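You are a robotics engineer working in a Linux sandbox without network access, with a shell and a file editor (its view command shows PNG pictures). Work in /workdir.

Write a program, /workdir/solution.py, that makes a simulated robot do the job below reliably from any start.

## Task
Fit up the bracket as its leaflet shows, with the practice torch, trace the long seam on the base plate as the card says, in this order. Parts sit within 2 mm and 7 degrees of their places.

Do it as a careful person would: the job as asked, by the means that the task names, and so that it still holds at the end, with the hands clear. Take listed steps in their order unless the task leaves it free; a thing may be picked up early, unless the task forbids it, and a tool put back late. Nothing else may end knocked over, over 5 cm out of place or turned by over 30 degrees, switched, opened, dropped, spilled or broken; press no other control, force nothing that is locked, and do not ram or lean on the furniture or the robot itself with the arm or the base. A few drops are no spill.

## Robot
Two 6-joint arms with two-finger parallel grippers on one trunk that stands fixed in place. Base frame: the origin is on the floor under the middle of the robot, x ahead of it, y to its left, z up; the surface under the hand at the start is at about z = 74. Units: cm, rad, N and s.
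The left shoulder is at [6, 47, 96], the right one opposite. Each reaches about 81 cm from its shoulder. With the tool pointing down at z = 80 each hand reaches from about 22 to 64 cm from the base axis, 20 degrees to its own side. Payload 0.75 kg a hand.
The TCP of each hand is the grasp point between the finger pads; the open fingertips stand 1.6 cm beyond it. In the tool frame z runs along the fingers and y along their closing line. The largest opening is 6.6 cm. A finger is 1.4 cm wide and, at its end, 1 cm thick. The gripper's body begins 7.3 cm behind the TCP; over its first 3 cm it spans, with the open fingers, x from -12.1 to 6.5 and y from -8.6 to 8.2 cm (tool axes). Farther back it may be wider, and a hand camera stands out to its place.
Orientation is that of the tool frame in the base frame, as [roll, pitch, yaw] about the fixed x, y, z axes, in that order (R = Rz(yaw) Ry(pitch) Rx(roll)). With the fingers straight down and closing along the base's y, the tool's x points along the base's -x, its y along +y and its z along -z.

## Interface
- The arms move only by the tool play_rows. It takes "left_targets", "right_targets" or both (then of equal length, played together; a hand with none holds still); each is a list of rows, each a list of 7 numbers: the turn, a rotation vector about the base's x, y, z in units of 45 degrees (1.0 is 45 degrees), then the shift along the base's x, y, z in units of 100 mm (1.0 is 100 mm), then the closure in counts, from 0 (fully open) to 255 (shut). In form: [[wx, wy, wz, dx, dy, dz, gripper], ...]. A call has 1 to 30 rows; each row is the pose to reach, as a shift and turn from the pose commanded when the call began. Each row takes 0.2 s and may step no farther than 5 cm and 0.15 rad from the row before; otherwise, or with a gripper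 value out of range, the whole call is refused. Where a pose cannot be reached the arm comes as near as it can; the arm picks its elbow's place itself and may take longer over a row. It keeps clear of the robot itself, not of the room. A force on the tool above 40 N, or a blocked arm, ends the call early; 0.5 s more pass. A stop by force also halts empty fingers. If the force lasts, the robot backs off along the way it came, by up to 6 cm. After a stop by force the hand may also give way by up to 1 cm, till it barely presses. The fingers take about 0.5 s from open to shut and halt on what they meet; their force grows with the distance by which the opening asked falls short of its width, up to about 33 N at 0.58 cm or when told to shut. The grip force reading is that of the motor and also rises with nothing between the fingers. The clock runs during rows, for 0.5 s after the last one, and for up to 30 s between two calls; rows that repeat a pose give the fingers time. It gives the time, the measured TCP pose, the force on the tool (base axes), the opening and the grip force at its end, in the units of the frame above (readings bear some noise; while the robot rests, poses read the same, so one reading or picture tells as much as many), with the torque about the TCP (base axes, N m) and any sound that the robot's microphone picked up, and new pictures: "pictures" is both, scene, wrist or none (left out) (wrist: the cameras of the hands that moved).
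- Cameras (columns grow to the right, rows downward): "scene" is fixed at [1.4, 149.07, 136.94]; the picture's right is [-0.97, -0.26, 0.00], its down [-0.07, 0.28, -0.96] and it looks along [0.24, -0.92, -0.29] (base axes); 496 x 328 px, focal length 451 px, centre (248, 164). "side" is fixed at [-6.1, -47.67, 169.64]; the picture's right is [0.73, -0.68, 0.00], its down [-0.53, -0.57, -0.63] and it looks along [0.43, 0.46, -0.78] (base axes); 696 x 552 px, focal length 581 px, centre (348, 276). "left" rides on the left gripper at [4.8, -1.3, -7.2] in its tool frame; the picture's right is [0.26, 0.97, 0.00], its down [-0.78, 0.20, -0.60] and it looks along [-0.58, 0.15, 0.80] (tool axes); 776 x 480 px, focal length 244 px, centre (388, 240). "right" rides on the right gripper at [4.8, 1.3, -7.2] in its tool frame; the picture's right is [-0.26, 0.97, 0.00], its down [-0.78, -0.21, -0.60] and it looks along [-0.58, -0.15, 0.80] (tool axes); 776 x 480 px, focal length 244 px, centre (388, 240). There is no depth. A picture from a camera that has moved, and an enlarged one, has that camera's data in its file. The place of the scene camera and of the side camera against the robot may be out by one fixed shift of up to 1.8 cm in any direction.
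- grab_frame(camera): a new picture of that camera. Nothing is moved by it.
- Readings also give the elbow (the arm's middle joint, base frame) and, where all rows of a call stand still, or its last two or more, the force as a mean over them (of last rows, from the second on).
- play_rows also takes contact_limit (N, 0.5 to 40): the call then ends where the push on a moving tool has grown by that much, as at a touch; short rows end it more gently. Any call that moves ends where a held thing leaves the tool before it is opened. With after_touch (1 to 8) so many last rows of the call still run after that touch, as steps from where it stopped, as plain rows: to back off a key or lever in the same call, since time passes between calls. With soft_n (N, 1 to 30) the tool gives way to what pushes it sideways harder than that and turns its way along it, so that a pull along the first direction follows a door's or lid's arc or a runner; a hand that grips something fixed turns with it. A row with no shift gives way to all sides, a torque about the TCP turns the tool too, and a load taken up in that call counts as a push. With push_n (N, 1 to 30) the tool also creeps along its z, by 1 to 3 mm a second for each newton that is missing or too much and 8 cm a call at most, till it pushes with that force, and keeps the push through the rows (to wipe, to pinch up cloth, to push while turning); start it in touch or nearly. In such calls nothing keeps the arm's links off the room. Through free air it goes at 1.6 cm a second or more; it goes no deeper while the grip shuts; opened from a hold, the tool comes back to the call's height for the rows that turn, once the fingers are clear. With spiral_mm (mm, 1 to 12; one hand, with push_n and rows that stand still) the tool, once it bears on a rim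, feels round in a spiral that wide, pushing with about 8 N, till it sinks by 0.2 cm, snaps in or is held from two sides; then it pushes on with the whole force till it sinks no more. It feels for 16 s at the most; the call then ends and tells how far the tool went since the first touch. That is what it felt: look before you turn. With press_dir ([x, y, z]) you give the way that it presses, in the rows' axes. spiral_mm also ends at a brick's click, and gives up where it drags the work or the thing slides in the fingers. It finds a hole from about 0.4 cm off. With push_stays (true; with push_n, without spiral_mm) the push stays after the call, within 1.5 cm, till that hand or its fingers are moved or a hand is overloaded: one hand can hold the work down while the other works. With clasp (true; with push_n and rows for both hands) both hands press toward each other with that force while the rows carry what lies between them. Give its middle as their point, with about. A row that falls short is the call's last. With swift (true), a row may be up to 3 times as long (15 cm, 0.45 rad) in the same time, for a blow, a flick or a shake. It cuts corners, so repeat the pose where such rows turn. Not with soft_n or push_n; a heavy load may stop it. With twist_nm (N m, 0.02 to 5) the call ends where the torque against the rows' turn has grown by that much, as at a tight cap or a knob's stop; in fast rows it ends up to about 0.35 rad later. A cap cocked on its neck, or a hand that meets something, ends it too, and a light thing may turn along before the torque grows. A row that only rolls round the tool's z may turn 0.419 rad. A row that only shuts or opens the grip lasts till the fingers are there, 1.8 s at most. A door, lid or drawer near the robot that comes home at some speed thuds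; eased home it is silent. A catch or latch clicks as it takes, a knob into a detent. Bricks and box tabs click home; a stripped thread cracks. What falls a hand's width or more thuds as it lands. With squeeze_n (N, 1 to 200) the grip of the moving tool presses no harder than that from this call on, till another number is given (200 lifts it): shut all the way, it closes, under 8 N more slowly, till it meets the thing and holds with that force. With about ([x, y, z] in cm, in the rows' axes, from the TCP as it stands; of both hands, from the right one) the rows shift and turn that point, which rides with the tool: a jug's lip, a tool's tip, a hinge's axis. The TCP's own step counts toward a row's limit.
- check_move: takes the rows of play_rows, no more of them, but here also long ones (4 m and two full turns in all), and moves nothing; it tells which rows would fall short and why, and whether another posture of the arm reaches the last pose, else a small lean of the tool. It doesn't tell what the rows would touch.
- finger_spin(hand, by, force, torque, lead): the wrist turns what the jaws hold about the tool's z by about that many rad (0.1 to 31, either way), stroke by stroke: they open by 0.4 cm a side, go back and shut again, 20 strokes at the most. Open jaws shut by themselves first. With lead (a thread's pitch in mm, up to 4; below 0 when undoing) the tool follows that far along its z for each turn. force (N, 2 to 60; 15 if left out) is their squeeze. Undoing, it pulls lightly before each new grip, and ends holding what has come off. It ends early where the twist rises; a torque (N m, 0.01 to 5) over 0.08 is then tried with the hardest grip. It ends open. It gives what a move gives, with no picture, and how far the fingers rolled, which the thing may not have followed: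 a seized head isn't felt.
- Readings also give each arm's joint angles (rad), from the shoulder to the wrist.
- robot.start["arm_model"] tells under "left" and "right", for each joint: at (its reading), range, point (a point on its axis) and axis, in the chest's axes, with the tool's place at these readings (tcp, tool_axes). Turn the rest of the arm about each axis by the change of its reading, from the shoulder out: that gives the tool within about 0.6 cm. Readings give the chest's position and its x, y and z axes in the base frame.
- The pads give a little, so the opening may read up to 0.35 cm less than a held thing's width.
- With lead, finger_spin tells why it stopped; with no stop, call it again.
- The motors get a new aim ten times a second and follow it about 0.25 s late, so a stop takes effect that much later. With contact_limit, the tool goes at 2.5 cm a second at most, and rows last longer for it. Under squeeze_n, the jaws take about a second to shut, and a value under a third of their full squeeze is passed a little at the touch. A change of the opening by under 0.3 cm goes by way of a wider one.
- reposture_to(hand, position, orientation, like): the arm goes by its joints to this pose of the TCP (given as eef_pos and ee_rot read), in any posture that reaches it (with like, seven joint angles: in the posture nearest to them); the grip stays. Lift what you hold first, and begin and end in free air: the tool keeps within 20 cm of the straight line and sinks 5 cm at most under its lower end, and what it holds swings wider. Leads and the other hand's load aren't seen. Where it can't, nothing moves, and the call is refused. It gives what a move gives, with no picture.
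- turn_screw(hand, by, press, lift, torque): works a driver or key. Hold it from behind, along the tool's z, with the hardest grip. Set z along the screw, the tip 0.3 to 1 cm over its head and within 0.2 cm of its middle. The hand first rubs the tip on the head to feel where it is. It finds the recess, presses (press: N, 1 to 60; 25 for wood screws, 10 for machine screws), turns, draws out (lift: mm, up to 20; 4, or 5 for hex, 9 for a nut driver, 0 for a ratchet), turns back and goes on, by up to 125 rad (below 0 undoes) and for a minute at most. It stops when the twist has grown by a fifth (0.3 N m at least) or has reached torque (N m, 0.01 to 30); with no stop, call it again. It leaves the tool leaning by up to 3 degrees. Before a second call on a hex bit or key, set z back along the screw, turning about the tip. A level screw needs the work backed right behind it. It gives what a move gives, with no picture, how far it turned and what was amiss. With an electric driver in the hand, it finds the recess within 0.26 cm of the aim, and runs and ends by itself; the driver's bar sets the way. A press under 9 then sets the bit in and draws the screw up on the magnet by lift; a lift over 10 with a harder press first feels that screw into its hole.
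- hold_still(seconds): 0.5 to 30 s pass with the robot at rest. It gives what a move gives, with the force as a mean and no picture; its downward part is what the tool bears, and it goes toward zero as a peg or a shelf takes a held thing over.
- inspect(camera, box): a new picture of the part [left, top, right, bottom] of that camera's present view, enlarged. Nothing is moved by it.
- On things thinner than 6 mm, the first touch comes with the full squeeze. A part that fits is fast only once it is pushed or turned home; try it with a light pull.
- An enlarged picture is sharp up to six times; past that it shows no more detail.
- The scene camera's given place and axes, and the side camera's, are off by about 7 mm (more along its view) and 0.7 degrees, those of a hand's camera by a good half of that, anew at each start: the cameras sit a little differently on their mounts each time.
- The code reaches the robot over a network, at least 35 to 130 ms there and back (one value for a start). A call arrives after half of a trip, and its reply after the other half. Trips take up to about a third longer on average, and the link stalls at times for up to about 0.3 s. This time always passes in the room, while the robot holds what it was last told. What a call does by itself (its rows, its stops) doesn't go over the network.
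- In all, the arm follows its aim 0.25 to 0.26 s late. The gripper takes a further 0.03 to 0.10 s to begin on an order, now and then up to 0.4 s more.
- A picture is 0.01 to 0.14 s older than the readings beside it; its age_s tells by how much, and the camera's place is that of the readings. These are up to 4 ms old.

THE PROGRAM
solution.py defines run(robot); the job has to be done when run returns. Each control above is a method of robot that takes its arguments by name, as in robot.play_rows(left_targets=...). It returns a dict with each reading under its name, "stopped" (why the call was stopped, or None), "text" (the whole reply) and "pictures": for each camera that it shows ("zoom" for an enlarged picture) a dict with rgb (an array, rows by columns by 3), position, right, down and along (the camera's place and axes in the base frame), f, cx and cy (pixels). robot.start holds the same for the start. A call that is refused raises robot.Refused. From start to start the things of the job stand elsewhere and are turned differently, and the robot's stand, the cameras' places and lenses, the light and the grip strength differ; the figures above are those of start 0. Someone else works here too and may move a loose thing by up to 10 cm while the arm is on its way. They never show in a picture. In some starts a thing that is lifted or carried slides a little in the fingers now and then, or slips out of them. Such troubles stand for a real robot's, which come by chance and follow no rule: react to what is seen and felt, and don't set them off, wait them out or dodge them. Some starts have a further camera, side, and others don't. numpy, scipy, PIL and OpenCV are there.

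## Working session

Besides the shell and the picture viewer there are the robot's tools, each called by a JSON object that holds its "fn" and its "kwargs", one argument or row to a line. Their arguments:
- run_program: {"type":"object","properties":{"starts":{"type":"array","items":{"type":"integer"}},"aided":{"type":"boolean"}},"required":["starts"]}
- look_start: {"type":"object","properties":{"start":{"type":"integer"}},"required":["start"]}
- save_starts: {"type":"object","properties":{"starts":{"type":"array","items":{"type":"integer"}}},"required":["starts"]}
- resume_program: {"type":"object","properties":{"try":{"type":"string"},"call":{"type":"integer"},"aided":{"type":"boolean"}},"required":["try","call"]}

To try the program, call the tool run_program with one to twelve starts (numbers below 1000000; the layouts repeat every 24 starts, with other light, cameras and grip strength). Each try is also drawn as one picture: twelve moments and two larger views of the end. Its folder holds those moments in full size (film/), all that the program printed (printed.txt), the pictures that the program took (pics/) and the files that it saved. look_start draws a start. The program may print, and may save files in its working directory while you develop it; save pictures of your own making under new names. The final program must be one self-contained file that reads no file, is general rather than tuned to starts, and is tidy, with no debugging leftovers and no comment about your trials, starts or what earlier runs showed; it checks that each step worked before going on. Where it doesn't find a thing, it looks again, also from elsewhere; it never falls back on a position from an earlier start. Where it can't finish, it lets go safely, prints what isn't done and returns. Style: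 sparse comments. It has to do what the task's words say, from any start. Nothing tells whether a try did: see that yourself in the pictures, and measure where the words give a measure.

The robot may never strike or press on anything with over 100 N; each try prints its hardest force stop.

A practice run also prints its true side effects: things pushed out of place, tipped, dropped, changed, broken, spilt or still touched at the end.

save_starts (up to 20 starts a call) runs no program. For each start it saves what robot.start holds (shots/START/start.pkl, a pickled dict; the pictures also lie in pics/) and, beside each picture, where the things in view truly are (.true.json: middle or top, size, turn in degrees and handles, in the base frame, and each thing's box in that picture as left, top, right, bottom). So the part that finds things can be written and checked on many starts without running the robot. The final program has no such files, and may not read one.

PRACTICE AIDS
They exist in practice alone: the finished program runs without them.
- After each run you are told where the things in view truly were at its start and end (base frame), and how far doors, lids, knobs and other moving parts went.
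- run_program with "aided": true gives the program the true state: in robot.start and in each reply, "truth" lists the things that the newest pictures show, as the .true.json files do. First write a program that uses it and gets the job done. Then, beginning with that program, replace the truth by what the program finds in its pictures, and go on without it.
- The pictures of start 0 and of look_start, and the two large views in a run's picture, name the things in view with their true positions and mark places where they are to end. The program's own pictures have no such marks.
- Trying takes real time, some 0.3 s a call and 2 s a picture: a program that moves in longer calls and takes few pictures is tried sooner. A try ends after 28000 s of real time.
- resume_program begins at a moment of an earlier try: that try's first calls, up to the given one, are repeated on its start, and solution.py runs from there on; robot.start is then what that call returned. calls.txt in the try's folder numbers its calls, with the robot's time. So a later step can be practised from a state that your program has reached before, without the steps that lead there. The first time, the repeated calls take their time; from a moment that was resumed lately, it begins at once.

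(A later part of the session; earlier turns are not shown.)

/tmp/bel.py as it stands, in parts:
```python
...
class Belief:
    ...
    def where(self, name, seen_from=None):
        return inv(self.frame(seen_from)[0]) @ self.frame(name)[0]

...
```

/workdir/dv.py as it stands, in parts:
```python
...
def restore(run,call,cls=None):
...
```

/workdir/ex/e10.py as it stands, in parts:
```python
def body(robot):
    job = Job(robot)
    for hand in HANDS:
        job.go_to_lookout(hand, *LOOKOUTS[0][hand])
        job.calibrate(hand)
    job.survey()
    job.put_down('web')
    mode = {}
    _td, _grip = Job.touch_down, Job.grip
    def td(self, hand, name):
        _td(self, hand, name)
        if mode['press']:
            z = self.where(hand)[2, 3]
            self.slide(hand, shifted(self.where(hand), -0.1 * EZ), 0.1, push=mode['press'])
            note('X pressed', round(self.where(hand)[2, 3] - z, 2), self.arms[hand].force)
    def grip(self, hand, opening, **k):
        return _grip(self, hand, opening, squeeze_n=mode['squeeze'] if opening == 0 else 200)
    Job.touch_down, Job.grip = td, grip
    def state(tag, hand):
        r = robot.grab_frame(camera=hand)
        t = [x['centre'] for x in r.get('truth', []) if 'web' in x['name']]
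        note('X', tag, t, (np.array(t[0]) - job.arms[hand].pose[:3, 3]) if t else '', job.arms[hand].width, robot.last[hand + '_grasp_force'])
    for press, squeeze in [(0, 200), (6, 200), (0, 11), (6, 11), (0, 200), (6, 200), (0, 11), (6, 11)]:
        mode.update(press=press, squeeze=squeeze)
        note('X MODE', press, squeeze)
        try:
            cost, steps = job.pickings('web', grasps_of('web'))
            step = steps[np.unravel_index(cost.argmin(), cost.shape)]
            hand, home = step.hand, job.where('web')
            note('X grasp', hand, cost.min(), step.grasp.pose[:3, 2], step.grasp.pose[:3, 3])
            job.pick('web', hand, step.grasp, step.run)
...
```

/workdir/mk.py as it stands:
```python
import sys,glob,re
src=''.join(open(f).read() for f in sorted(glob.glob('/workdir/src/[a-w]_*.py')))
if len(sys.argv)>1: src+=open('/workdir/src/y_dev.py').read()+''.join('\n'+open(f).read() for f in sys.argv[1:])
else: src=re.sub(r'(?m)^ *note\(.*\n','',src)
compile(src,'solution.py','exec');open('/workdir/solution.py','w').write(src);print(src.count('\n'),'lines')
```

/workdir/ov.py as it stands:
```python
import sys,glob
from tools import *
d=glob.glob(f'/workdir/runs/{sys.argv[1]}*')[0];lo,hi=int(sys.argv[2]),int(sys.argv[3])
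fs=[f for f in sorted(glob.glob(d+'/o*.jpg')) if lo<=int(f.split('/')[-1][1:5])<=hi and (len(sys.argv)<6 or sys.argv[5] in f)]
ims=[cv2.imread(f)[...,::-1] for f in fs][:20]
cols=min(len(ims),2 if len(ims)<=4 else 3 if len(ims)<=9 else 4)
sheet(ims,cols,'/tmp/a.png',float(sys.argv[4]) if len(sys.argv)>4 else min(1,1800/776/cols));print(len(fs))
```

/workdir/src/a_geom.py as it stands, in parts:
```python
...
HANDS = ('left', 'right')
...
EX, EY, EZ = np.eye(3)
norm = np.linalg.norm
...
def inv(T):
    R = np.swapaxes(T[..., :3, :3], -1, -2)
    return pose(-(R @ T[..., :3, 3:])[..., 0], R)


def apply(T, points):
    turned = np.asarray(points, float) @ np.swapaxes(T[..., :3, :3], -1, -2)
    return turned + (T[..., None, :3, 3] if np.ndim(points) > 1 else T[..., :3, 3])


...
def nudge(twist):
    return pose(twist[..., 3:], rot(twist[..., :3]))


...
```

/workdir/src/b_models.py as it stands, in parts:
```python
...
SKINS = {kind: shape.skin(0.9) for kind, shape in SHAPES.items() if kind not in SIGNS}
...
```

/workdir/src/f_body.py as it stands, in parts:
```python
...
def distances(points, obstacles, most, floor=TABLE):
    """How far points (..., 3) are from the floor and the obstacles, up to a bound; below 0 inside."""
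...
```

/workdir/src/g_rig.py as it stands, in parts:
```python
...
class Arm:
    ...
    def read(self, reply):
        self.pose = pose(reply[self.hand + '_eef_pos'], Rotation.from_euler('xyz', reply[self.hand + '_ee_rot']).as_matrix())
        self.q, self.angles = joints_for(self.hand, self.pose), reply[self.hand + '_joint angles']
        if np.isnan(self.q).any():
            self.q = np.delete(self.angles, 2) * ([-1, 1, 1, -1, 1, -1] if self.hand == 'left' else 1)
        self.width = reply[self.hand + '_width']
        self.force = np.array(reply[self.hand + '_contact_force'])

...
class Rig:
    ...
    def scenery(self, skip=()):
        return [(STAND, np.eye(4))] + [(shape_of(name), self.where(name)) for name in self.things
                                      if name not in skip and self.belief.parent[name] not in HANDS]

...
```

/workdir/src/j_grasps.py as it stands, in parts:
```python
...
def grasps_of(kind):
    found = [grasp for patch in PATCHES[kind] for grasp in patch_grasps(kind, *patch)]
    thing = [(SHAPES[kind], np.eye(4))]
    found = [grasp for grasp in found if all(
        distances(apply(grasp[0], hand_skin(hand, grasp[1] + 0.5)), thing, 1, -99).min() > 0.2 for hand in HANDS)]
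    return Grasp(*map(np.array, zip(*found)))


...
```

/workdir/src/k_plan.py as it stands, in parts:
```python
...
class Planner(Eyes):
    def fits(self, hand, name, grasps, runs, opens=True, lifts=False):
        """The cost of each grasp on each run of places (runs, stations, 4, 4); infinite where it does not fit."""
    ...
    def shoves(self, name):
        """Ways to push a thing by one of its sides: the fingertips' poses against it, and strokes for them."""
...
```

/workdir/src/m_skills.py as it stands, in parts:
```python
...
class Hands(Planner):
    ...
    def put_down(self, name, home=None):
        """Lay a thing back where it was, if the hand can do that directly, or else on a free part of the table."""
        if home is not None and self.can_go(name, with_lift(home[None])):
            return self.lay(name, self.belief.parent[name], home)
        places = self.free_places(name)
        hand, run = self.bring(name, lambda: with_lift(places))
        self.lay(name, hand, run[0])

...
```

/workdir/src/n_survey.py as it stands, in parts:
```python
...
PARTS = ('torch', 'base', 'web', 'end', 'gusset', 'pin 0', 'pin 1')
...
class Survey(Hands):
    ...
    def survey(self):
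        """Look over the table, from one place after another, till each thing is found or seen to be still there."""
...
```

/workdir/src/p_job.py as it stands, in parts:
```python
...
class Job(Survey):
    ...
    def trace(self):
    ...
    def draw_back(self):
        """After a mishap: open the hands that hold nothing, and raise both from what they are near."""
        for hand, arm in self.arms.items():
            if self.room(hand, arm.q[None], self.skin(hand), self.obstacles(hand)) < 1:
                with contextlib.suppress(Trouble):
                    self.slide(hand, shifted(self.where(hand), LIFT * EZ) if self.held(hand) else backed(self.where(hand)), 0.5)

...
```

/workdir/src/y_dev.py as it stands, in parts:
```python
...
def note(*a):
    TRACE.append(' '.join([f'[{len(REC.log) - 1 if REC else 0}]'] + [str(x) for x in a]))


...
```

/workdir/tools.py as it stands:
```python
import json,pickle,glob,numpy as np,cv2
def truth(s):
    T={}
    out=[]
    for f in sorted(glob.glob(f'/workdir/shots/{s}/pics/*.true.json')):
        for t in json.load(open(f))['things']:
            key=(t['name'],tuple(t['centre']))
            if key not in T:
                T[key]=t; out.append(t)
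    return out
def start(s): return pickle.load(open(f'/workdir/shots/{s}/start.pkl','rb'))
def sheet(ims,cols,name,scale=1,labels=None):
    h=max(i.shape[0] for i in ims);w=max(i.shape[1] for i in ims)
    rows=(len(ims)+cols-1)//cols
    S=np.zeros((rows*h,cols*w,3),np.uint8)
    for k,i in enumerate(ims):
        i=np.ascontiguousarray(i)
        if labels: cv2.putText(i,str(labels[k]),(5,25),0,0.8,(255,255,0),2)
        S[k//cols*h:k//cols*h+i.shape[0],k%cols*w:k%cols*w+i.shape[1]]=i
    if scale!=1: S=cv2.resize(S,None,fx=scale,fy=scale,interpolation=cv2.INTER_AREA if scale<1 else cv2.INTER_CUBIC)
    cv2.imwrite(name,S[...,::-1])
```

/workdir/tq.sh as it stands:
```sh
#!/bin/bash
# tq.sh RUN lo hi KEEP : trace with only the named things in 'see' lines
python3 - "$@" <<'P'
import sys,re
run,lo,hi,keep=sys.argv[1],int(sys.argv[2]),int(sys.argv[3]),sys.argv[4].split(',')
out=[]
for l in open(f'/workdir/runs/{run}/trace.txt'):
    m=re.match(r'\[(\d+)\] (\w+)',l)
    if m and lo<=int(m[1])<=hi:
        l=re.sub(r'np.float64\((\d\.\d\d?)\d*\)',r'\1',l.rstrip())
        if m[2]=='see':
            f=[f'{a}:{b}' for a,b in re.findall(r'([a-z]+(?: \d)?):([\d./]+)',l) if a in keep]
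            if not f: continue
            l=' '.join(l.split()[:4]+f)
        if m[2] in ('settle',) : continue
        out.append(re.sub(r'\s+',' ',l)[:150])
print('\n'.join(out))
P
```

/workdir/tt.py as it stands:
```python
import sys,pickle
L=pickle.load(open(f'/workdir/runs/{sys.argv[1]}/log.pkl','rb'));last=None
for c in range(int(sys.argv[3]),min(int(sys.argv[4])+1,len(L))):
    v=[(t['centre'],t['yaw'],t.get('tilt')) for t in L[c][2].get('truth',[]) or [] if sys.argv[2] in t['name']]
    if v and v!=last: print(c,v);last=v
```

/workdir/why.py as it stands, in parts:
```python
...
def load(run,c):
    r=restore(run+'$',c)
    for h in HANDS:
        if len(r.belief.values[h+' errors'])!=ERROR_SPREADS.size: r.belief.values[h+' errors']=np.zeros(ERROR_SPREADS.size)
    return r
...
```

{"fn": "run_program", "kwargs": {
  "starts": [115,118],
  "aided": true
}}

```text
start 115: the program ran to its end; ended at 125 s after 67 calls; force stops 0; side effects: none; picture: runs/036_start115/film.png
truly, at the start (base frame, cm): base plate middle [39.4, -16.7, 74.9], turned -176.0 degrees; web plate middle [60.0, 15.0, 77.9], turned -84.0 degrees; small gusset middle [49.3, 17.1, 77.5], turned 6.0 degrees; end plate middle [50.4, 10.8, 78.2], turned 6.0 degrees; red lock pin middle [65.7, 14.9, 74.9], turned -83.0 degrees; red lock pin middle [30.9, -23.9, 76.2], turned 176.0 degrees; practice torch middle [32.3, -49.7, 75.5], turned 143.0 degrees; teal mailer left inner wall middle [38.6, -63.4, 74.1], turned to -0.0 degrees (shut 90.0, open 0.0); teal mailer left wall top middle [38.6, -66.5, 74.1], turned to -0.0 degrees (shut 90.0, open 0.0); torch run card middle [74.8, -41.7, 87.3], turned -84.0 degrees; teal mailer left outer wall middle [38.6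, -69.7, 74.1], turned to -0.0 degrees (shut 90.0, open 0.0); teal mailer left back ear middle [46.5, -70.8, 74.1], turned to 0.0 degrees (shut 90.0, open 0.0); teal mailer left front ear middle [30.7, -70.8, 74.1], turned to -0.0 degrees (shut 90.0, open 0.0)
truly, at the end (base frame, cm): base plate middle [39.4, -16.7, 74.9], turned -176.0 degrees; web plate middle [57.2, 16.8, 75.4], turned -85.0 degrees; small gusset middle [49.3, 17.1, 77.5], turned 6.0 degrees; end plate middle [50.4, 10.8, 78.2], turned 6.0 degrees; red lock pin middle [65.7, 14.9, 74.9], turned -83.0 degrees; red lock pin middle [30.9, -23.9, 76.2], turned 176.0 degrees; practice torch middle [32.3, -49.7, 75.5], turned 143.0 degrees; cream parts board middle [48.1, 13.7, 75.7], turned -84.0 degrees; teal mailer left inner wall middle [38.6, -63.4, 74.1], turned to -0.0 degrees (shut 90.0, open 0.0); teal mailer left wall top middle [38.6, -66.5, 74.1], turned to -0.0 degrees (shut 90.0, open 0.0); leaflet middle [78.1, 7.9, 87.3], turned -88.0 degrees; teal mailer left front ear middle [30.7, -70.8, 74.1], turned to -0.0 degrees (shut 90.0, open 0.0); teal mailer left outer wall middle [38.6, -69.7, 74.1], turned to -0.0 degrees (shut 90.0, open 0.0); teal mailer left back ear middle [46.5, -70.8, 74.1], turned to 0.0 degrees (shut 90.0, open 0.0); teal mailer front wall middle [30.6, -82.0, 74.1], turned to 0.0 degrees (shut 90.0, open 0.0); teal mailer middle [38.6, -82.0, 74.1], turned -90.0 degrees
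truly, parts that move: teal mailer left inner wall turns from 90 (shut) to 0 (open) degrees: -0 at the start, -0 to -0 on the way, -0 at the end; teal mailer left wall top turns from 90 (shut) to 0 (open) degrees: -0 at the start, -0 to -0 on the way, -0 at the end; teal mailer left outer wall turns from 90 (shut) to 0 (open) degrees: -0 at the start, -0 to -0 on the way, -0 at the end; teal mailer left back ear turns from 90 (shut) to 0 (open) degrees: 0 at the start, 0 to 0 on the way, 0 at the end; teal mailer left front ear turns from 90 (shut) to 0 (open) degrees: -0 at the start, -0 to -0 on the way, -0 at the end; teal mailer front wall turns from 90 (shut) to 0 (open) degrees: 0 at the start, 0 to 0 on the way, 0 at the end; teal mailer left lid wing turns from 90 (shut) to 0 (open) degrees: 0 at the start, 0 to 0 on the way, 0 at the end; teal mailer back wall turns from 90 (shut) to 0 (open) degrees: -0 at the start, -0 to -0 on the way, -0 at the end
, line 1005, in check_hold
    self.lose(name)
    ~~~~~~~~~^^^^^^
  File "solution.py", line 1000, in lose
    raise Lost(name)
<run_path>.Lost: web

start 118: the program ran to its end; ended at 828 s after 438 calls; force stops 0; side effects: none; picture: runs/036_start118/film.png
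truly, at the start (base frame, cm): base plate middle [32.3, 12.1, 76.7], turned -96.0 degrees; web plate middle [53.6, 9.8, 77.9], turned -96.0 degrees; small gusset middle [43.6, 14.1, 77.5], turned -6.0 degrees; end plate middle [43.3, 7.7, 78.2], turned -6.0 degrees; red lock pin middle [47.9, 3.8, 77.4], turned 18.0 degrees; red lock pin middle [62.3, 17.7, 76.2], turned -176.0 degrees; practice torch middle [36.4, -21.9, 75.5], turned 152.0 degrees; cream parts board middle [41.7, 11.0, 75.7], turned -96.0 degrees; torch run card middle [70.7, -40.8, 87.3], turned -90.0 degrees
truly, at the end (base frame, cm): base plate middle [32.3, 12.1, 76.7], turned -96.0 degrees; web plate middle [54.4, -45.2, 74.2], turned -119.0 degrees; small gusset middle [43.6, 14.1, 77.5], turned -6.0 degrees; end plate middle [43.3, 7.7, 78.2], turned -6.0 degrees; red lock pin middle [47.9, 3.8, 77.4], turned 18.0 degrees; red lock pin middle [62.3, 17.7, 76.2], turned -176.0 degrees; practice torch middle [36.4, -21.9, 75.5], turned 152.0 degrees; torch run card middle [70.9, -40.8, 87.3], turned -90.0 degrees; teal mailer left inner wall middle [38.6, -68.4, 74.1], turned to -0.0 degrees (shut 90.0, open 0.0); teal mailer left wall top middle [38.6, -71.5, 74.1], turned to -0.0 degrees (shut 90.0, open 0.0); teal mailer left lid wing middle [54.6, -76.7, 74.1], turned to 0.0 degrees (shut 90.0, open 0.0); teal mailer left back ear middle [46.5, -75.8, 74.1], turned to 0.0 degrees (shut 90.0, open 0.0); cream parts board middle [41.7, 11.0, 75.7], turned -96.0 degrees; teal mailer left outer wall middle [38.6, -74.7, 74.1], turned to -0.0 degrees (shut 90.0, open 0.0); leaflet middle [77.8, 1.7, 87.3], turned -93.0 degrees; teal mailer left front ear middle [30.7, -75.8, 74.1],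 turned to -0.0 degrees (shut 90.0, open 0.0)
truly, parts that move: teal mailer left inner wall turns from 90 (shut) to 0 (open) degrees: -0 at the start, -0 to -0 on the way, -0 at the end; teal mailer left wall top turns from 90 (shut) to 0 (open) degrees: -0 at the start, -0 to -0 on the way, -0 at the end; teal mailer left lid wing turns from 90 (shut) to 0 (open) degrees: 0 at the start, 0 to 0 on the way, 0 at the end; teal mailer left back ear turns from 90 (shut) to 0 (open) degrees: 0 at the start, 0 to 0 on the way, 0 at the end; teal mailer left outer wall turns from 90 (shut) to 0 (open) degrees: -0 at the start, -0 to -0 on the way, -0 at the end; teal mailer left front ear turns from 90 (shut) to 0 (open) degrees: -0 at the start, -0 to -0 on the way, -0 at the end; teal mailer lid turns from 90 (shut) to 0 (open) degrees: -0 at the start, -0 to -0 on the way, -0 at the end; teal mailer tuck flap turns from 90 (shut) to 0 (open) degrees: -0 at the start, -0 to -0 on the way, -0 at the end
```

```bash
cd /workdir; grep -E '\] (X|SOUND|STOP)' runs/036_start118/trace.txt | cut -c1-150; ./tq.sh 036_start115 40 70 web | grep -v ' see ' | tail -22; python3 tt.py 036_start115 web 40 70
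```

```text
[113] X MODE 0 200
[113] X grasp right 5.823688234823798 [0. 1. 0.] [-0.   -1.53  3.  ]
[129] X lifted [[54.9, -45.2, 77.4]] [-0.17  0.19 -1.42] 5.95 32.8
[131] X held [[54.9, -45.3, 77.4]] [-0.19  0.14 -1.44] 5.95 32.8
[133] X held [[54.9, -45.3, 77.4]] [-0.2   0.14 -1.47] 5.95 32.7
[135] X held [[54.9, -45.3, 77.4]] [-0.23  0.12 -1.5 ] 5.95 32.9
[138] X tilted [[54.5, -46.0, 83.7]] [-0.71 -0.6  -1.15] 5.95 32.6
[141] X back [[55.1, -45.2, 77.4]] [-0.18  0.18 -1.44] 5.95 32.6
[154] X MODE 6 200
[154] X grasp right 6.084897943362766 [0. 1. 0.] [-0.   -1.53  3.  ]
[164] X pressed -0.03 [-2.7  0.7  4.9]
[171] X lifted [[54.9, -45.3, 77.3]] [-0.26  0.07 -1.42] 5.95 32.9
[173] X held [[54.8, -45.3, 77.3]] [-0.32  0.1  -1.38] 5.95 32.3
[175] X held [[54.8, -45.3, 77.3]] [-0.31  0.11 -1.4 ] 5.95 32.2
[177] X held [[54.8, -45.3, 77.3]] [-0.32  0.12 -1.43] 5.95 32.4
[179] X tilted [[55.2, -44.8, 83.5]] [ 0.25  0.92 -1.05] 5.95 32.8
[181] X back [[54.8, -45.4, 77.2]] [-0.24  0.04 -1.39] 5.95 32.4
[194] X MODE 0 11
[194] X grasp right 6.101965487489865 [0. 1. 0.] [-0.   -1.53  3.  ]
[211] X lifted [[54.6, -45.3, 77.4]] [-0.22  0.22 -1.54] 6.01 10.1
[213] X held [[54.7, -45.3, 77.4]] [-0.15  0.22 -1.59] 6.01 9.5
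[215] X held [[54.7, -45.3, 77.5]] [-0.15  0.22 -1.52] 6.01 9.8
[217] X held [[54.7, -45.3, 77.5]] [-0.17  0.22 -1.55] 6.01 9.9
[219] X tilted [[54.3, -46.0, 83.8]] [-0.67 -0.54 -1.27] 6.01 10.3
[221] X back [[54.9, -45.3, 77.7]] [-0.14  0.2  -1.56] 6.01 9.5
[235] X MODE 6 11
[235] X grasp right 6.0231309497845364 [0. 1. 0.] [-0.   -1.53  3.  ]
[245] X pressed -0.04 [1.1 0.4 9.3]
[252] X lifted [[54.8, -45.4, 77.3]] [-0.26  0.04 -1.45] 6.01 9.4
[254] X held [[54.7, -45.4, 77.3]] [-0.3   0.1  -1.43] 6.01 9.7
[256] X held [[54.7, -45.4, 77.3]] [-0.28  0.08 -1.44] 6.01 9.4
[258] X held [[54.7, -45.4, 77.4]] [-0.27  0.07 -1.37] 6.01 9.7
[260] X tilted [[55.1, -44.7, 83.6]] [ 0.3   0.93 -1.04] 6.01 9.9
[262] X back [[54.6, -45.4, 77.2]] [-0.22  0.12 -1.45] 6.01 9.5
[275] X MODE 0 200
[275] X grasp right 6.033459342671424 [0. 1. 0.] [-0.   -1.53  3.  ]
[291] X lifted [[54.8, -45.4, 77.3]] [-0.14  0.24 -1.5 ] 5.96 32.8
[293] X held [[54.7, -45.4, 77.3]] [-0.12  0.22 -1.45] 5.96 32.8
[295] X held [[54.7, -45.4, 77.3]] [-0.1   0.21 -1.46] 5.96 32.5
[297] X held [[54.7, -45.3, 77.4]] [-0.1   0.31 -1.39] 5.96 32.8
[299] X tilted [[54.1, -46.1, 83.4]] [-0.65 -0.51 -1.25] 5.96 32.1
[301] X back [[54.8, -45.4, 77.4]] [-0.13  0.31 -1.43] 5.96 32.2
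[314] X MODE 6 200
[314] X grasp right 6.036717050560377 [0. 1. 0.] [-0.   -1.53  3.  ]
[325] X pressed -0.1 [ 1.4 -0.4  7.7]
[332] X lifted [[54.5, -45.3, 77.3]] [-0.28  0.04 -1.44] 5.95 32.4
[334] X held [[54.5, -45.3, 77.3]] [-0.26  0.04 -1.45] 5.95 32.8
[336] X held [[54.5, -45.3, 77.4]] [-0.26  0.04 -1.37] 5.95 32.2
[338] X held [[54.5, -45.3, 77.4]] [-0.25  0.05 -1.37] 5.95 32.3
[340] X tilted [[54.9, -44.6, 83.7]] [ 0.24  0.9  -1.11] 5.95 32.6
[342] X back [[54.3, -45.4, 77.2]] [-0.34  0.   -1.42] 5.95 32.5
[355] X MODE 0 11
[355] X grasp right 6.04809982400197 [0. 1. 0.] [-0.   -1.53  3.  ]
[374] X lifted [[54.5, -45.4, 77.5]] [-0.23  0.2  -1.48] 5.96 9.8
[376] X held [[54.6, -45.4, 77.6]] [-0.16  0.17 -1.45] 5.96 9.5
[378] X held [[54.6, -45.4, 77.6]] [-0.17  0.17 -1.48] 5.96 10.0
[380] X held [[54.6, -45.4, 77.6]] [-0.18  0.16 -1.5 ] 5.96 9.6
[382] X tilted [[54.1, -46.0, 83.8]] [-0.72 -0.59 -1.15] 5.96 9.7
[384] X back [[54.6, -45.4, 77.7]] [-0.22  0.13 -1.49] 5.96 9.8
[398] X MODE 6 11
[398] X grasp right 6.1020784203002565 [0. 1. 0.] [-0.   -1.53  3.  ]
[408] X pressed -0.03 [0.1 0.1 7. ]
[415] X lifted [[54.5, -45.3, 77.3]] [-0.23  0.06 -1.39] 5.99 10.0
[417] X held [[54.4, -45.3, 77.3]] [-0.27  0.09 -1.4 ] 5.99 10.4
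[419] X held [[54.4, -45.3, 77.3]] [-0.26  0.11 -1.42] 5.99 9.7
[421] X held [[54.4, -45.3, 77.3]] [-0.26  0.13 -1.46] 5.99 9.5
[423] X tilted [[54.8, -44.8, 83.7]] [ 0.31  0.92 -1.03] 5.99 9.8
[425] X back [[54.3, -45.4, 77.2]] [-0.3   0.07 -1.44] 5.99 9.5
[53] trial torch [ 37.26 -49.55 75.53] [ 1. -0. -0.01] [0.79 0.78 0.71] True
[53] trial torch [ 37.26 -49.63 75.53] [ 1. -0. -0.01] [0.79 0.78 0.73] True
[53] trial torch [ 37.27 -49.63 75.55] [ 1. -0. -0.01] [0.79 0.74 0.74] True
[53] trial torch [ 37.39 -49.6 75.47] [ 1. -0.02 -0.05] [0.73 0.72 0.42] True
[53] search pin 1 [([66.0, 15.0], 0.19), ([66.0, 14.0], 0.17), ([68.0, 15.0], 0.16), ([64.0, 11.0], 0.16), ([64.0, 11.0], 0.16)]
[56] fine [0.42 0.37 0.35 0.34 0.33 0.32]
[56] trial pin 1 [65.43 14.85 74.85] [-1. -0.01 0.01] [0.88 0.83 0.63] True
[56] trial pin 1 [67.87 14.76 74.79] [-0.98 0.2 0.03] [0.93 0.79 0.55] False
[56] trial pin 1 [65.65 15.06 74.85] [-1. 0.04 0. ] [0.85 0.79 0.6 ] True
[56] trial pin 1 [65.06 14.65 74.84] [-1. 0.02 0.01] [0.86 0.78 0.62] True
[56] missing [] []
[56] plan web 8.5 pick left w0.5 c1.7 z[ 0.71 0. -0.71] p[-2.58 0. 5.48] (4.6s)
[57] grip left 4.3 -> 4.29 F[-0.6 -0.1 -0.7]
[59] travel left [57.42 20.19 83.15] tilt 46 q[-0.26 0.74 1.43 -1.08 0.79 -1.14]
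[61] slide left miss [-0.01 0.06 0.09] F[-0.3 0.5 -0.1]
[63] slide left miss [-0.07 -0.01 -0.01] F[ 0.2 -0.7 -0.4]
[64] grip left 0.0 -> 0.48 F[0.5 0.2 0.1]
[65] slide left miss [ 0. -0.01 0.06] F[-3.8 0.4 -3.1]
[66] plan web 5.5 pass right w6.0 c3.1 z[-0.26 0.97 0. ] p[ 0.31 -1.15 3. ] (3.5s)
[67] STOP stopped in row 10 (left hand): the held thing left the tool; the commanded pose is now the measured one
[67] Traceback (most recent call last):
[67] cpu 74
40 [([60.0, 15.0, 77.9], -84.0, 0)]
64 [([59.4, 15.0, 77.9], -84.0, 12)]
65 [([59.4, 14.9, 81.0], -84.0, 12)]
67 [([57.2, 16.8, 75.4], -85.0, 90)]
```

```bash
cd /workdir; cat > /tmp/slips.py <<'P'
import sys,re
sys.path.insert(0,'/workdir')
from dv import *
for d in sorted(glob.glob('/workdir/runs/03[345]*')):
    S=pickle.load(open(d+'/states.pkl','rb'));t=open(d+'/trace.txt').read()
    lost=[int(c) for c in re.findall(r'\[(\d+)\] TROUBLE Lost',t)]
    out=[]
    for name in PARTS:
        cur=None;segs=[]
        for c in sorted(S):
            b=S[c]['belief'];p=b['parent'].get(name)
            if p in HANDS and name in S[c]['things']:
                if cur is None or cur[0]!=p: cur=[p,[]];segs.append(cur)
                cur[1].append((c,b['local'][name],S[c]['arms'][p]['width']))
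            else: cur=None
        for p,v in segs:
            G=inv(v[0][1]);m=np.array([0,0,0.8])
            sl=max(norm(apply(T@G,m)-m) for c,T,_ in v)
            L=any(0<=c-v[-1][0]<=3 for c in lost)
            out.append((v[0][0],f"{name[0]}{'X' if L else ''}{sl:.1f}" if sl>0.25 or L else name[0]))
    print(d[-12:],' '.join(s for _,s in sorted(out)))
P
python3 /tmp/slips.py
```

```text
033_start100 p b p p w w g e t
033_start102 b b p p w w g g e t
033_start103 b b p p p p w w0.3 g g2.4 e1.0 t
033_start104 t b b p p w w g g0.3 e t0.3
033_start105 bX0.0 b b pX0.0 p p w0.3 w0.8 g g e e0.8
033_start106 b b p p w0.3 w g g e t
/033_start20 t b0.6 b p p w w p p w0.8 w0.4 w g g g g e1.0 t0.7
/033_start96 t b0.5 p p p w w g g e t t
/033_start97 bX0.6
/033_start98 t b0.4 b p p p w g e e t0.4
034_start101 t t p b0.9 b b p p w w0.3 g g e t
034_start105 b b p p w w1.3 w1.2 g g e e t t2.6
034_start107 b b p p w w g g e t
034_start108 t b b p p w0.3 w g g0.3 e t
034_start109 b p p w w g g e t
034_start110 b b0.3 p p p w0.5 w g1.5 g g g e e t0.3
034_start111 b p p p p w w0.3 g0.3 e e t0.4
/034_start97 bX0.0 b p p w0.3 w1.3 g g e t2.0
/034_start99 b p p w g e e t0.3 t
035_start110 b0.5 b p p w w0.3 g e e t
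035_start112 t b b p p w w g g0.4 e0.3 t
035_start113 b b p p p w g g e t
035_start114 b p p w g e e e0.9 t4.4 t0.7
035_start115 b p w w p p p wX0.0 wX2.0 wX0.1
035_start117 t b b p p w w g g e t
035_start118 b b p p w0.3 w g g e t
035_start119 b b p p pX0.0 p w0.3 w g g
035_start120 t b p p p w0.4 w gX0.0 g g e2.2 t
035_start121 b b p p w w g g0.5 e t0.6
```

```bash
cd /workdir; python3 - <<'P'
s=open('ex/e10.py').read()
s=s.replace("    job.put_down('web')\n","""    for k in range(4):
        try:
            if job.belief.parent['web'] or job.where('web')[2, 3] > 74.6: job.put_down('web')
            break
        except Trouble as t:
            note('X TROUBLE', repr(t)); job.draw_back(); job.survey()
""")
s=s.replace("[(0, 200), (6, 200), (0, 11), (6, 11), (0, 200), (6, 200), (0, 11), (6, 11)]","[(0, 200), (6, 200), (0, 200), (6, 200), (0, 200), (6, 200)]")
open('ex/e10.py','w').write(s)
P
python3 mk.py ex/e10.py
```

```text
2668 lines
```

{"fn": "run_program", "kwargs": {
  "starts": [115,105],
  "aided": true
}}

```text
start 115: the program ran to its end; ended at 919 s after 479 calls; force stops 0; side effects: none; picture: runs/037_start115/film.png
truly, at the start (base frame, cm): base plate middle [39.4, -16.7, 74.9], turned -176.0 degrees; web plate middle [60.0, 15.0, 77.9], turned -84.0 degrees; small gusset middle [49.3, 17.1, 77.5], turned 6.0 degrees; end plate middle [50.4, 10.8, 78.2], turned 6.0 degrees; red lock pin middle [65.7, 14.9, 74.9], turned -83.0 degrees; red lock pin middle [30.9, -23.9, 76.2], turned 176.0 degrees; practice torch middle [32.3, -49.7, 75.5], turned 143.0 degrees; teal mailer left inner wall middle [38.6, -63.4, 74.1], turned to -0.0 degrees (shut 90.0, open 0.0); teal mailer left wall top middle [38.6, -66.5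, 74.1], turned to -0.0 degrees (shut 90.0, open 0.0); torch run card middle [74.8, -41.7, 87.3], turned -84.0 degrees; teal mailer left outer wall middle [38.6, -69.7, 74.1], turned to -0.0 degrees (shut 90.0, open 0.0); teal mailer left back ear middle [46.5, -70.8, 74.1], turned to 0.0 degrees (shut 90.0, open 0.0); teal mailer left front ear middle [30.7, -70.8, 74.1], turned to -0.0 degrees (shut 90.0, open 0.0)
truly, at the end (base frame, cm): base plate middle [39.4, -16.7, 74.9], turned -176.0 degrees; web plate middle [31.5, -5.0, 74.2], turned 161.0 degrees; small gusset middle [49.3, 17.1, 77.5], turned 6.0 degrees; end plate middle [50.5, 10.8, 78.2], turned 6.0 degrees; red lock pin middle [65.7, 14.9, 74.9], turned -83.0 degrees; red lock pin middle [30.9, -23.9, 76.2], turned 176.0 degrees; practice torch middle [32.3, -49.7, 75.5], turned 143.0 degrees; cream parts board middle [48.1, 13.7, 75.7], turned -84.0 degrees; leaflet middle [78.1, 7.9, 87.3], turned -88.0 degrees
truly, parts that move: teal mailer left inner wall turns from 90 (shut) to 0 (open) degrees: -0 at the start, -0 to -0 on the way, -0 at the end; teal mailer left wall top turns from 90 (shut) to 0 (open) degrees: -0 at the start, -0 to -0 on the way, -0 at the end; teal mailer left outer wall turns from 90 (shut) to 0 (open) degrees: -0 at the start, -0 to -0 on the way, -0 at the end; teal mailer left back ear turns from 90 (shut) to 0 (open) degrees: 0 at the start, 0 to 0 on the way, 0 at the end; teal mailer left front ear turns from 90 (shut) to 0 (open) degrees: -0 at the start, -0 to -0 on the way, -0 at the end; teal mailer front wall turns from 90 (shut) to 0 (open) degrees: 0 at the start, 0 to 0 on the way, 0 at the end; teal mailer left lid wing turns from 90 (shut) to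 0 (open) degrees: 0 at the start, 0 to 0 on the way, 0 at the end; teal mailer back wall turns from 90 (shut) to 0 (open) degrees: -0 at the start, -0 to -0 on the way, -0 at the end

start 105: the program ran to its end; ended at 651 s after 338 calls; force stops 0; side effects: none; picture: runs/037_start105/film.png
truly, at the start (base frame, cm): base plate middle [40.6, 12.8, 76.7], turned -89.0 degrees; web plate middle [62.1, 13.2, 77.9], turned -89.0 degrees; small gusset middle [51.6, 16.2, 77.5], turned 1.0 degrees; end plate middle [52.2, 9.8, 78.2], turned 1.0 degrees; red lock pin middle [46.9, 22.9, 77.4], turned -65.0 degrees; red lock pin middle [30.8, 1.3, 76.2], turned -108.0 degrees; practice torch middle [56.8, -32.4, 75.5], turned -91.0 degrees; cream parts board middle [50.1, 13.0, 75.7], turned -89.0 degrees
truly, at the end (base frame, cm): base plate middle [40.6, 12.8, 76.7], turned -89.0 degrees; web plate middle [38.4, -12.3, 74.2], turned -12.0 degrees; small gusset middle [51.6, 16.2, 77.5], turned 1.0 degrees; end plate middle [52.2, 9.8, 78.2], turned 1.0 degrees; red lock pin middle [46.9, 22.9, 77.4], turned -65.0 degrees; red lock pin middle [30.8, 1.3, 76.2], turned -108.0 degrees; practice torch middle [56.8, -32.4, 75.5], turned -91.0 degrees
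truly, parts that move: teal mailer left inner wall turns from 90 (shut) to 0 (open) degrees: -0 at the start, -0 to -0 on the way, -0 at the end; teal mailer left wall top turns from 90 (shut) to 0 (open) degrees: -0 at the start, -0 to -0 on the way, -0 at the end; teal mailer left lid wing turns from 90 (shut) to 0 (open) degrees: 0 at the start, 0 to 0 on the way, 0 at the end; teal mailer left back ear turns from 90 (shut) to 0 (open) degrees: 0 at the start, 0 to 0 on the way, 0 at the end; teal mailer left outer wall turns from 90 (shut) to 0 (open) degrees: -0 at the start, -0 to -0 on the way, -0 at the end; teal mailer left front ear turns from 90 (shut) to 0 (open) degrees: -0 at the start, -0 to -0 on the way, -0 at the end; teal mailer lid turns from 90 (shut) to 0 (open) degrees: -0 at the start, -0 to -0 on the way, -0 at the end; teal mailer back wall turns from 90 (shut) to 0 (open) degrees: -0 at the start, -0 to -0 on the way, -0 at the end
, line 1005, in check_hold
    self.lose(name)
    ~~~~~~~~~^^^^^^
  File "solution.py", line 1000, in lose
    raise Lost(name)
<run_path>.Lost: web
```

```bash
cd /workdir; for r in 115 105; do grep -E '\] (X|SOUND|STOP|Trace)' runs/037_start$r/trace.txt | cut -c1-110; done
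```

```text
[108] SOUND heard: thud
[108] STOP stopped in row 20 (left hand): the held thing left the tool; the commanded pose is now the measured
[108] X TROUBLE Lost('web')
[159] STOP stopped in row 4 (left hand): the held thing left the tool; the commanded pose is now the measured 
[160] SOUND heard: thud
[162] X TROUBLE Lost('web')
[259] X MODE 0 200
[259] X grasp right 6.125225349319503 [-0. -1.  0.] [0.   1.53 3.  ]
[276] X lifted [[34.6, -7.8, 77.1]] [-0.12  0.2  -1.53] 5.97 24.5
[278] X held [[34.6, -7.8, 77.1]] [-0.05  0.29 -1.48] 5.97 24.9
[280] X held [[34.6, -7.9, 77.1]] [-0.04  0.2  -1.51] 5.97 23.9
[282] X held [[34.5, -7.9, 77.2]] [-0.09  0.29 -1.47] 5.97 24.5
[284] X tilted [[33.9, -8.0, 83.8]] [-1.01  0.05 -1.68] 5.97 24.9
[286] X back [[34.2, -8.0, 77.0]] [-0.12  0.29 -1.46] 5.97 24.8
[302] X MODE 6 200
[302] X grasp right 6.051967856706763 [-0. -1.  0.] [0.   1.53 3.  ]
[313] X pressed 0.0 [-3.4 -2.3  4.9]
[320] X lifted [[34.9, -7.9, 77.2]] [-0.16  0.3  -1.52] 5.94 24.6
[322] X held [[34.8, -8.0, 77.2]] [-0.21  0.23 -1.52] 5.94 24.8
[324] X held [[34.8, -8.0, 77.3]] [-0.18  0.24 -1.43] 5.94 24.4
[326] X held [[34.8, -8.0, 77.3]] [-0.17  0.23 -1.45] 5.94 24.3
[327] STOP stopped in row 13 (right hand): the held thing left the tool; the commanded pose is now the measure
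[327] X TROUBLE Lost('web')
[344] X MODE 0 200
[344] X grasp right 6.136441905767713 [-0. -1.  0.] [0.   1.53 3.  ]
[347] X TROUBLE Lost('web')
[360] X MODE 6 200
[360] X grasp right 6.070418373794517 [0. 1. 0.] [-0.   -1.53  3.  ]
[370] X pressed -0.01 [0.8 1.1 6.7]
[377] X lifted [[31.5, -4.9, 77.1]] [-0.34  0.37 -1.53] 5.95 24.8
[379] X held [[31.6, -4.9, 77.2]] [-0.34  0.33 -1.52] 5.95 24.7
[381] X held [[31.6, -4.9, 77.2]] [-0.36  0.33 -1.55] 5.95 24.5
[383] X held [[31.6, -4.9, 77.3]] [-0.35  0.33 -1.48] 5.95 24.8
[385] X tilted [[30.9, -4.8, 83.5]] [-1.16  0.26 -1.68] 5.95 24.8
[387] X back [[31.8, -4.8, 77.4]] [-0.34  0.37 -1.5 ] 5.95 24.3
[403] X MODE 0 200
[403] X grasp right 6.132852616902929 [0. 1. 0.] [-0.   -1.53  3.  ]
[418] X lifted [[31.6, -4.7, 77.3]] [-0.25  0.24 -1.54] 5.98 24.8
[420] X held [[31.6, -4.7, 77.3]] [-0.24  0.29 -1.54] 5.98 24.8
[422] X held [[31.6, -4.7, 77.5]] [-0.24  0.3  -1.44] 5.98 24.7
[424] X held [[31.7, -4.7, 77.5]] [-0.17  0.25 -1.53] 5.98 24.6
[426] X tilted [[30.8, -4.5, 83.5]] [-1.13  0.31 -2.01] 5.98 24.8
[428] X back [[31.8, -4.7, 77.5]] [-0.11  0.24 -1.73] 5.98 24.5
[441] X MODE 6 200
[441] X grasp right 6.128003420271241 [0. 1. 0.] [-0.   -1.53  3.  ]
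[450] X pressed -0.06 [-0.5  0.   6.6]
[457] X lifted [[31.5, -4.8, 77.3]] [-0.17  0.29 -1.45] 5.96 24.7
[459] X held [[31.6, -4.8, 77.4]] [-0.16  0.23 -1.44] 5.96 24.9
[461] X held [[31.6, -4.8, 77.4]] [-0.2   0.22 -1.48] 5.96 24.8
[463] X held [[31.6, -4.8, 77.4]] [-0.23  0.2  -1.5 ] 5.96 24.4
[465] X tilted [[30.9, -4.4, 83.8]] [-0.98  0.27 -1.73] 5.96 24.9
[467] X back [[31.6, -4.7, 77.4]] [-0.23  0.28 -1.48] 5.96 25.0
[98] X MODE 0 200
[98] X grasp right 6.35322589266484 [-0. -1.  0.] [0.6  1.53 3.  ]
[115] X lifted [[54.7, -43.6, 77.4]] [ 0.26  0.68 -1.42] 5.98 32.5
[117] X held [[54.7, -43.6, 77.5]] [ 0.25  0.67 -1.35] 5.98 32.9
[119] X held [[54.7, -43.6, 77.5]] [ 0.23  0.69 -1.39] 5.98 32.7
[121] X held [[54.8, -43.6, 77.5]] [ 0.32  0.69 -1.42] 5.98 32.4
[124] X tilted [[54.7, -44.6, 83.6]] [ 0.31 -0.2  -1.57] 5.98 33.0
[127] X back [[54.7, -43.6, 77.5]] [ 0.26  0.7  -1.46] 5.98 32.3
[141] X MODE 6 200
[141] X grasp right 6.339713448729018 [-0. -1.  0.] [0.6  1.53 3.  ]
[152] X pressed -0.04 [0.  0.3 6. ]
[159] X lifted [[54.7, -43.6, 77.3]] [ 0.27  0.66 -1.41] 5.95 32.1
[161] X held [[54.7, -43.6, 77.3]] [ 0.32  0.63 -1.4 ] 5.95 32.2
[163] X held [[54.7, -43.6, 77.3]] [ 0.34  0.6  -1.44] 5.95 32.0
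[165] X held [[54.7, -43.6, 77.4]] [ 0.33  0.59 -1.37] 5.95 32.5
[168] X tilted [[54.7, -42.9, 84.1]] [ 0.2   1.25 -0.91] 5.95 32.0
[171] X back [[54.5, -43.5, 77.3]] [ 0.29  0.6  -1.34] 5.95 32.2
[184] X MODE 0 200
[184] X grasp right 6.389205618423977 [-0. -1.  0.] [0.6  1.53 3.  ]
[198] X lifted [[54.9, -43.7, 77.4]] [ 0.25  0.5  -1.4 ] 5.96 32.7
[200] X held [[54.9, -43.6, 77.4]] [ 0.32  0.58 -1.38] 5.96 33.1
[202] X held [[54.8, -43.6, 77.4]] [ 0.24  0.56 -1.4 ] 5.96 32.8
[204] X held [[54.8, -43.6, 77.4]] [ 0.24  0.55 -1.43] 5.96 32.9
[206] STOP stopped in row 12 (right hand): the held thing left the tool; the commanded pose is now the measure
[206] X TROUBLE Lost('web')
[224] X MODE 6 200
[224] X grasp right 7.076165650515889 [0.26 0.97 0.  ] [ 0.16 -1.71  3.  ]
[234] X pressed -0.05 [-2.  1.  5.]
[241] X lifted [[56.2, -41.9, 77.4]] [ 0.25 -0.08 -1.51] 5.94 33.1
[243] X held [[56.2, -41.9, 77.4]] [ 0.27 -0.09 -1.53] 5.94 33.1
[245] X held [[56.2, -41.9, 77.5]] [ 0.27 -0.09 -1.45] 5.94 32.9
[247] X held [[56.2, -41.9, 77.5]] [ 0.25 -0.08 -1.48] 5.94 32.8
[249] X tilted [[56.0, -42.7, 83.8]] [ 0.18 -0.85 -1.18] 5.94 32.7
[251] X back [[56.2, -41.9, 77.5]] [ 0.23 -0.05 -1.54] 5.94 32.9
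[265] X MODE 0 200
[265] X grasp right 7.121253925334043 [0.5  0.87 0.  ] [-0.27 -1.67  3.  ]
[281] X lifted [[56.4, -42.1, 77.2]] [ 0.28  0.19 -1.75] 5.95 33.1
[283] X held [[56.4, -42.1, 77.2]] [ 0.33  0.18 -1.75] 5.95 32.4
[285] X held [[56.3, -42.1, 77.3]] [ 0.22  0.18 -1.68] 5.95 32.5
[287] X held [[56.4, -42.1, 77.3]] [ 0.31  0.17 -1.73] 5.95 32.8
[288] STOP stopped in row 21 (right hand): the held thing left the tool; the commanded pose is now the measure
[288] X TROUBLE Lost('web')
[305] X MODE 6 200
[305] X grasp right 4.459885677258697 [-0.5   0.87  0.  ] [ 0.7  -1.21  3.  ]
[318] X pressed -0.1 [-1.5 -1.   6.4]
[325] X lifted [[62.6, -40.6, 77.2]] [ 0.51  0.45 -1.55] 5.97 31.8
[327] X held [[62.6, -40.6, 77.3]] [ 0.47  0.44 -1.49] 5.97 32.2
[329] X held [[62.7, -40.5, 77.3]] [ 0.55  0.53 -1.54] 5.97 31.9
[331] X held [[62.7, -40.5, 77.4]] [ 0.52  0.53 -1.49] 5.97 32.5
[333] X tilted [[63.1, -39.9, 84.0]] [ 0.77  1.2  -1.01] 5.97 32.4
[335] X back [[62.8, -40.4, 77.4]] [ 0.5   0.49 -1.49] 5.97 32.7
[335] X TROUBLE Trouble('the right hand cannot reach there')
[338] SOUND heard: thud
[338] STOP stopped in row 13 (right hand): the held thing left the tool; the commanded pose is now the measure
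[338] Traceback (most recent call last):
```

```bash
cd /workdir; cat why.py; cat > /tmp/t1.py <<'P'
import sys
sys.path.insert(0,'/workdir')
import dv
from dv import *
dv.note=lambda *a: print(*a)
r=restore('035_start115',366)
print(r.where('web'), r.where('board')[:3,3], r.where('jig')[:3,3])
T=r.where('web');grasps=grasps_of('web');obstacles=r.scenery(['web'])
for foot,tips,strokes in r.shoves('web'):
    runs = foot @ nudge(strokes[:, None] * np.linspace(0, 1, 25)[:, None])
    points = apply(runs[:, ::3] @ inv(foot) @ T, SKINS['web']) + 0.3 * EZ
    room, inland = distances(points, obstacles, 3, 0).min(-1), r.inland(points)
    good = np.flatnonzero((room.min(1) > min(room[0, 0], 0.2) - 0.1) & (inland[:, -1] > min(inland[0, 0], 0) - 3))
    print(foot[:3,3],foot[:2,0],len(good),room[0,0],np.isfinite(tips.cost).sum(),[np.isfinite(r.fits(h,'web',tips,runs[good,::12])).sum() if len(good) else 0 for h in HANDS])
P
python3 /tmp/t1.py; python3 ov.py 035_start115 360 366
```

```text
import sys
from dv import *
def why(r,n,h,T=None):
    g=grasps_of(kind_of(n));T=r.where(n) if T is None else T;tools=T@g.pose
    a=r.arms[h];q=joints_for(h,tools);q2=joints_for(h,backed(tools));ok=(leeway(q)>0.04)&(leeway(q2)>0.04)&(apply(tools,PALM[h].corners[:16])[...,2].min(1)>TABLE+.5)
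    print(n,h,'grasps',len(ok),'reach',ok.sum());rows=[]
    for j in np.flatnonzero(ok):
        pts=apply(tools[j],hand_skin(h,g.opening[j]));d={m:distances(pts,[(shape_of(m),r.where(m))],3,0).min() for m in r.things if m!=n};d['table']=pts[:,2].min()-TABLE;d['stand']=distances(pts,[(STAND,np.eye(4))],3,0).min()
        m=min(d,key=d.get);rows.append((round(float(d[m]),2),m,g.width[j],round(g.cost[j],1),tools[j][:3,2]))
    for x in sorted(rows,key=lambda x:-x[0])[:4]: print('  ',x)
def load(run,c):
    r=restore(run+'$',c)
    for h in HANDS:
        if len(r.belief.values[h+' errors'])!=ERROR_SPREADS.size: r.belief.values[h+' errors']=np.zeros(ERROR_SPREADS.size)
    return r
if __name__=='__main__':
    r=load(sys.argv[1],int(sys.argv[2]))
    for h in HANDS: why(r,sys.argv[3],h)
[[ 0.91 -0.08 -0.4  35.6 ]
 [-0.4  -0.19 -0.89  0.17]
 [-0.    0.98 -0.21 75.5 ]
 [ 0.    0.    0.    1.  ]] [47.88 13.76 73.96] [ 51.58 -13.93  73.96]
[33.21 -5.24 74.18] [0.4  0.91] 0 0.3530448 16 [0, 0]
[27.87  0.49 74.18] [ 0.91 -0.4 ] 15 0.3530448 14 [np.int64(44), np.int64(28)]
[41.04 -5.33 74.18] [-0.91  0.4 ] 16 0.3530448 14 [np.int64(32), np.int64(64)]
[36.77  1.   74.18] [-0.56 -0.83] 32 0.3530448 14 [np.int64(0), np.int64(0)]
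[35.43  1.59 74.18] [-0.23 -0.97] 39 0.3530448 14 [np.int64(0), np.int64(0)]
[35.85  0.74 74.18] [-0.4  -0.91] 38 0.3530448 15 [np.int64(0), np.int64(0)]
8
```

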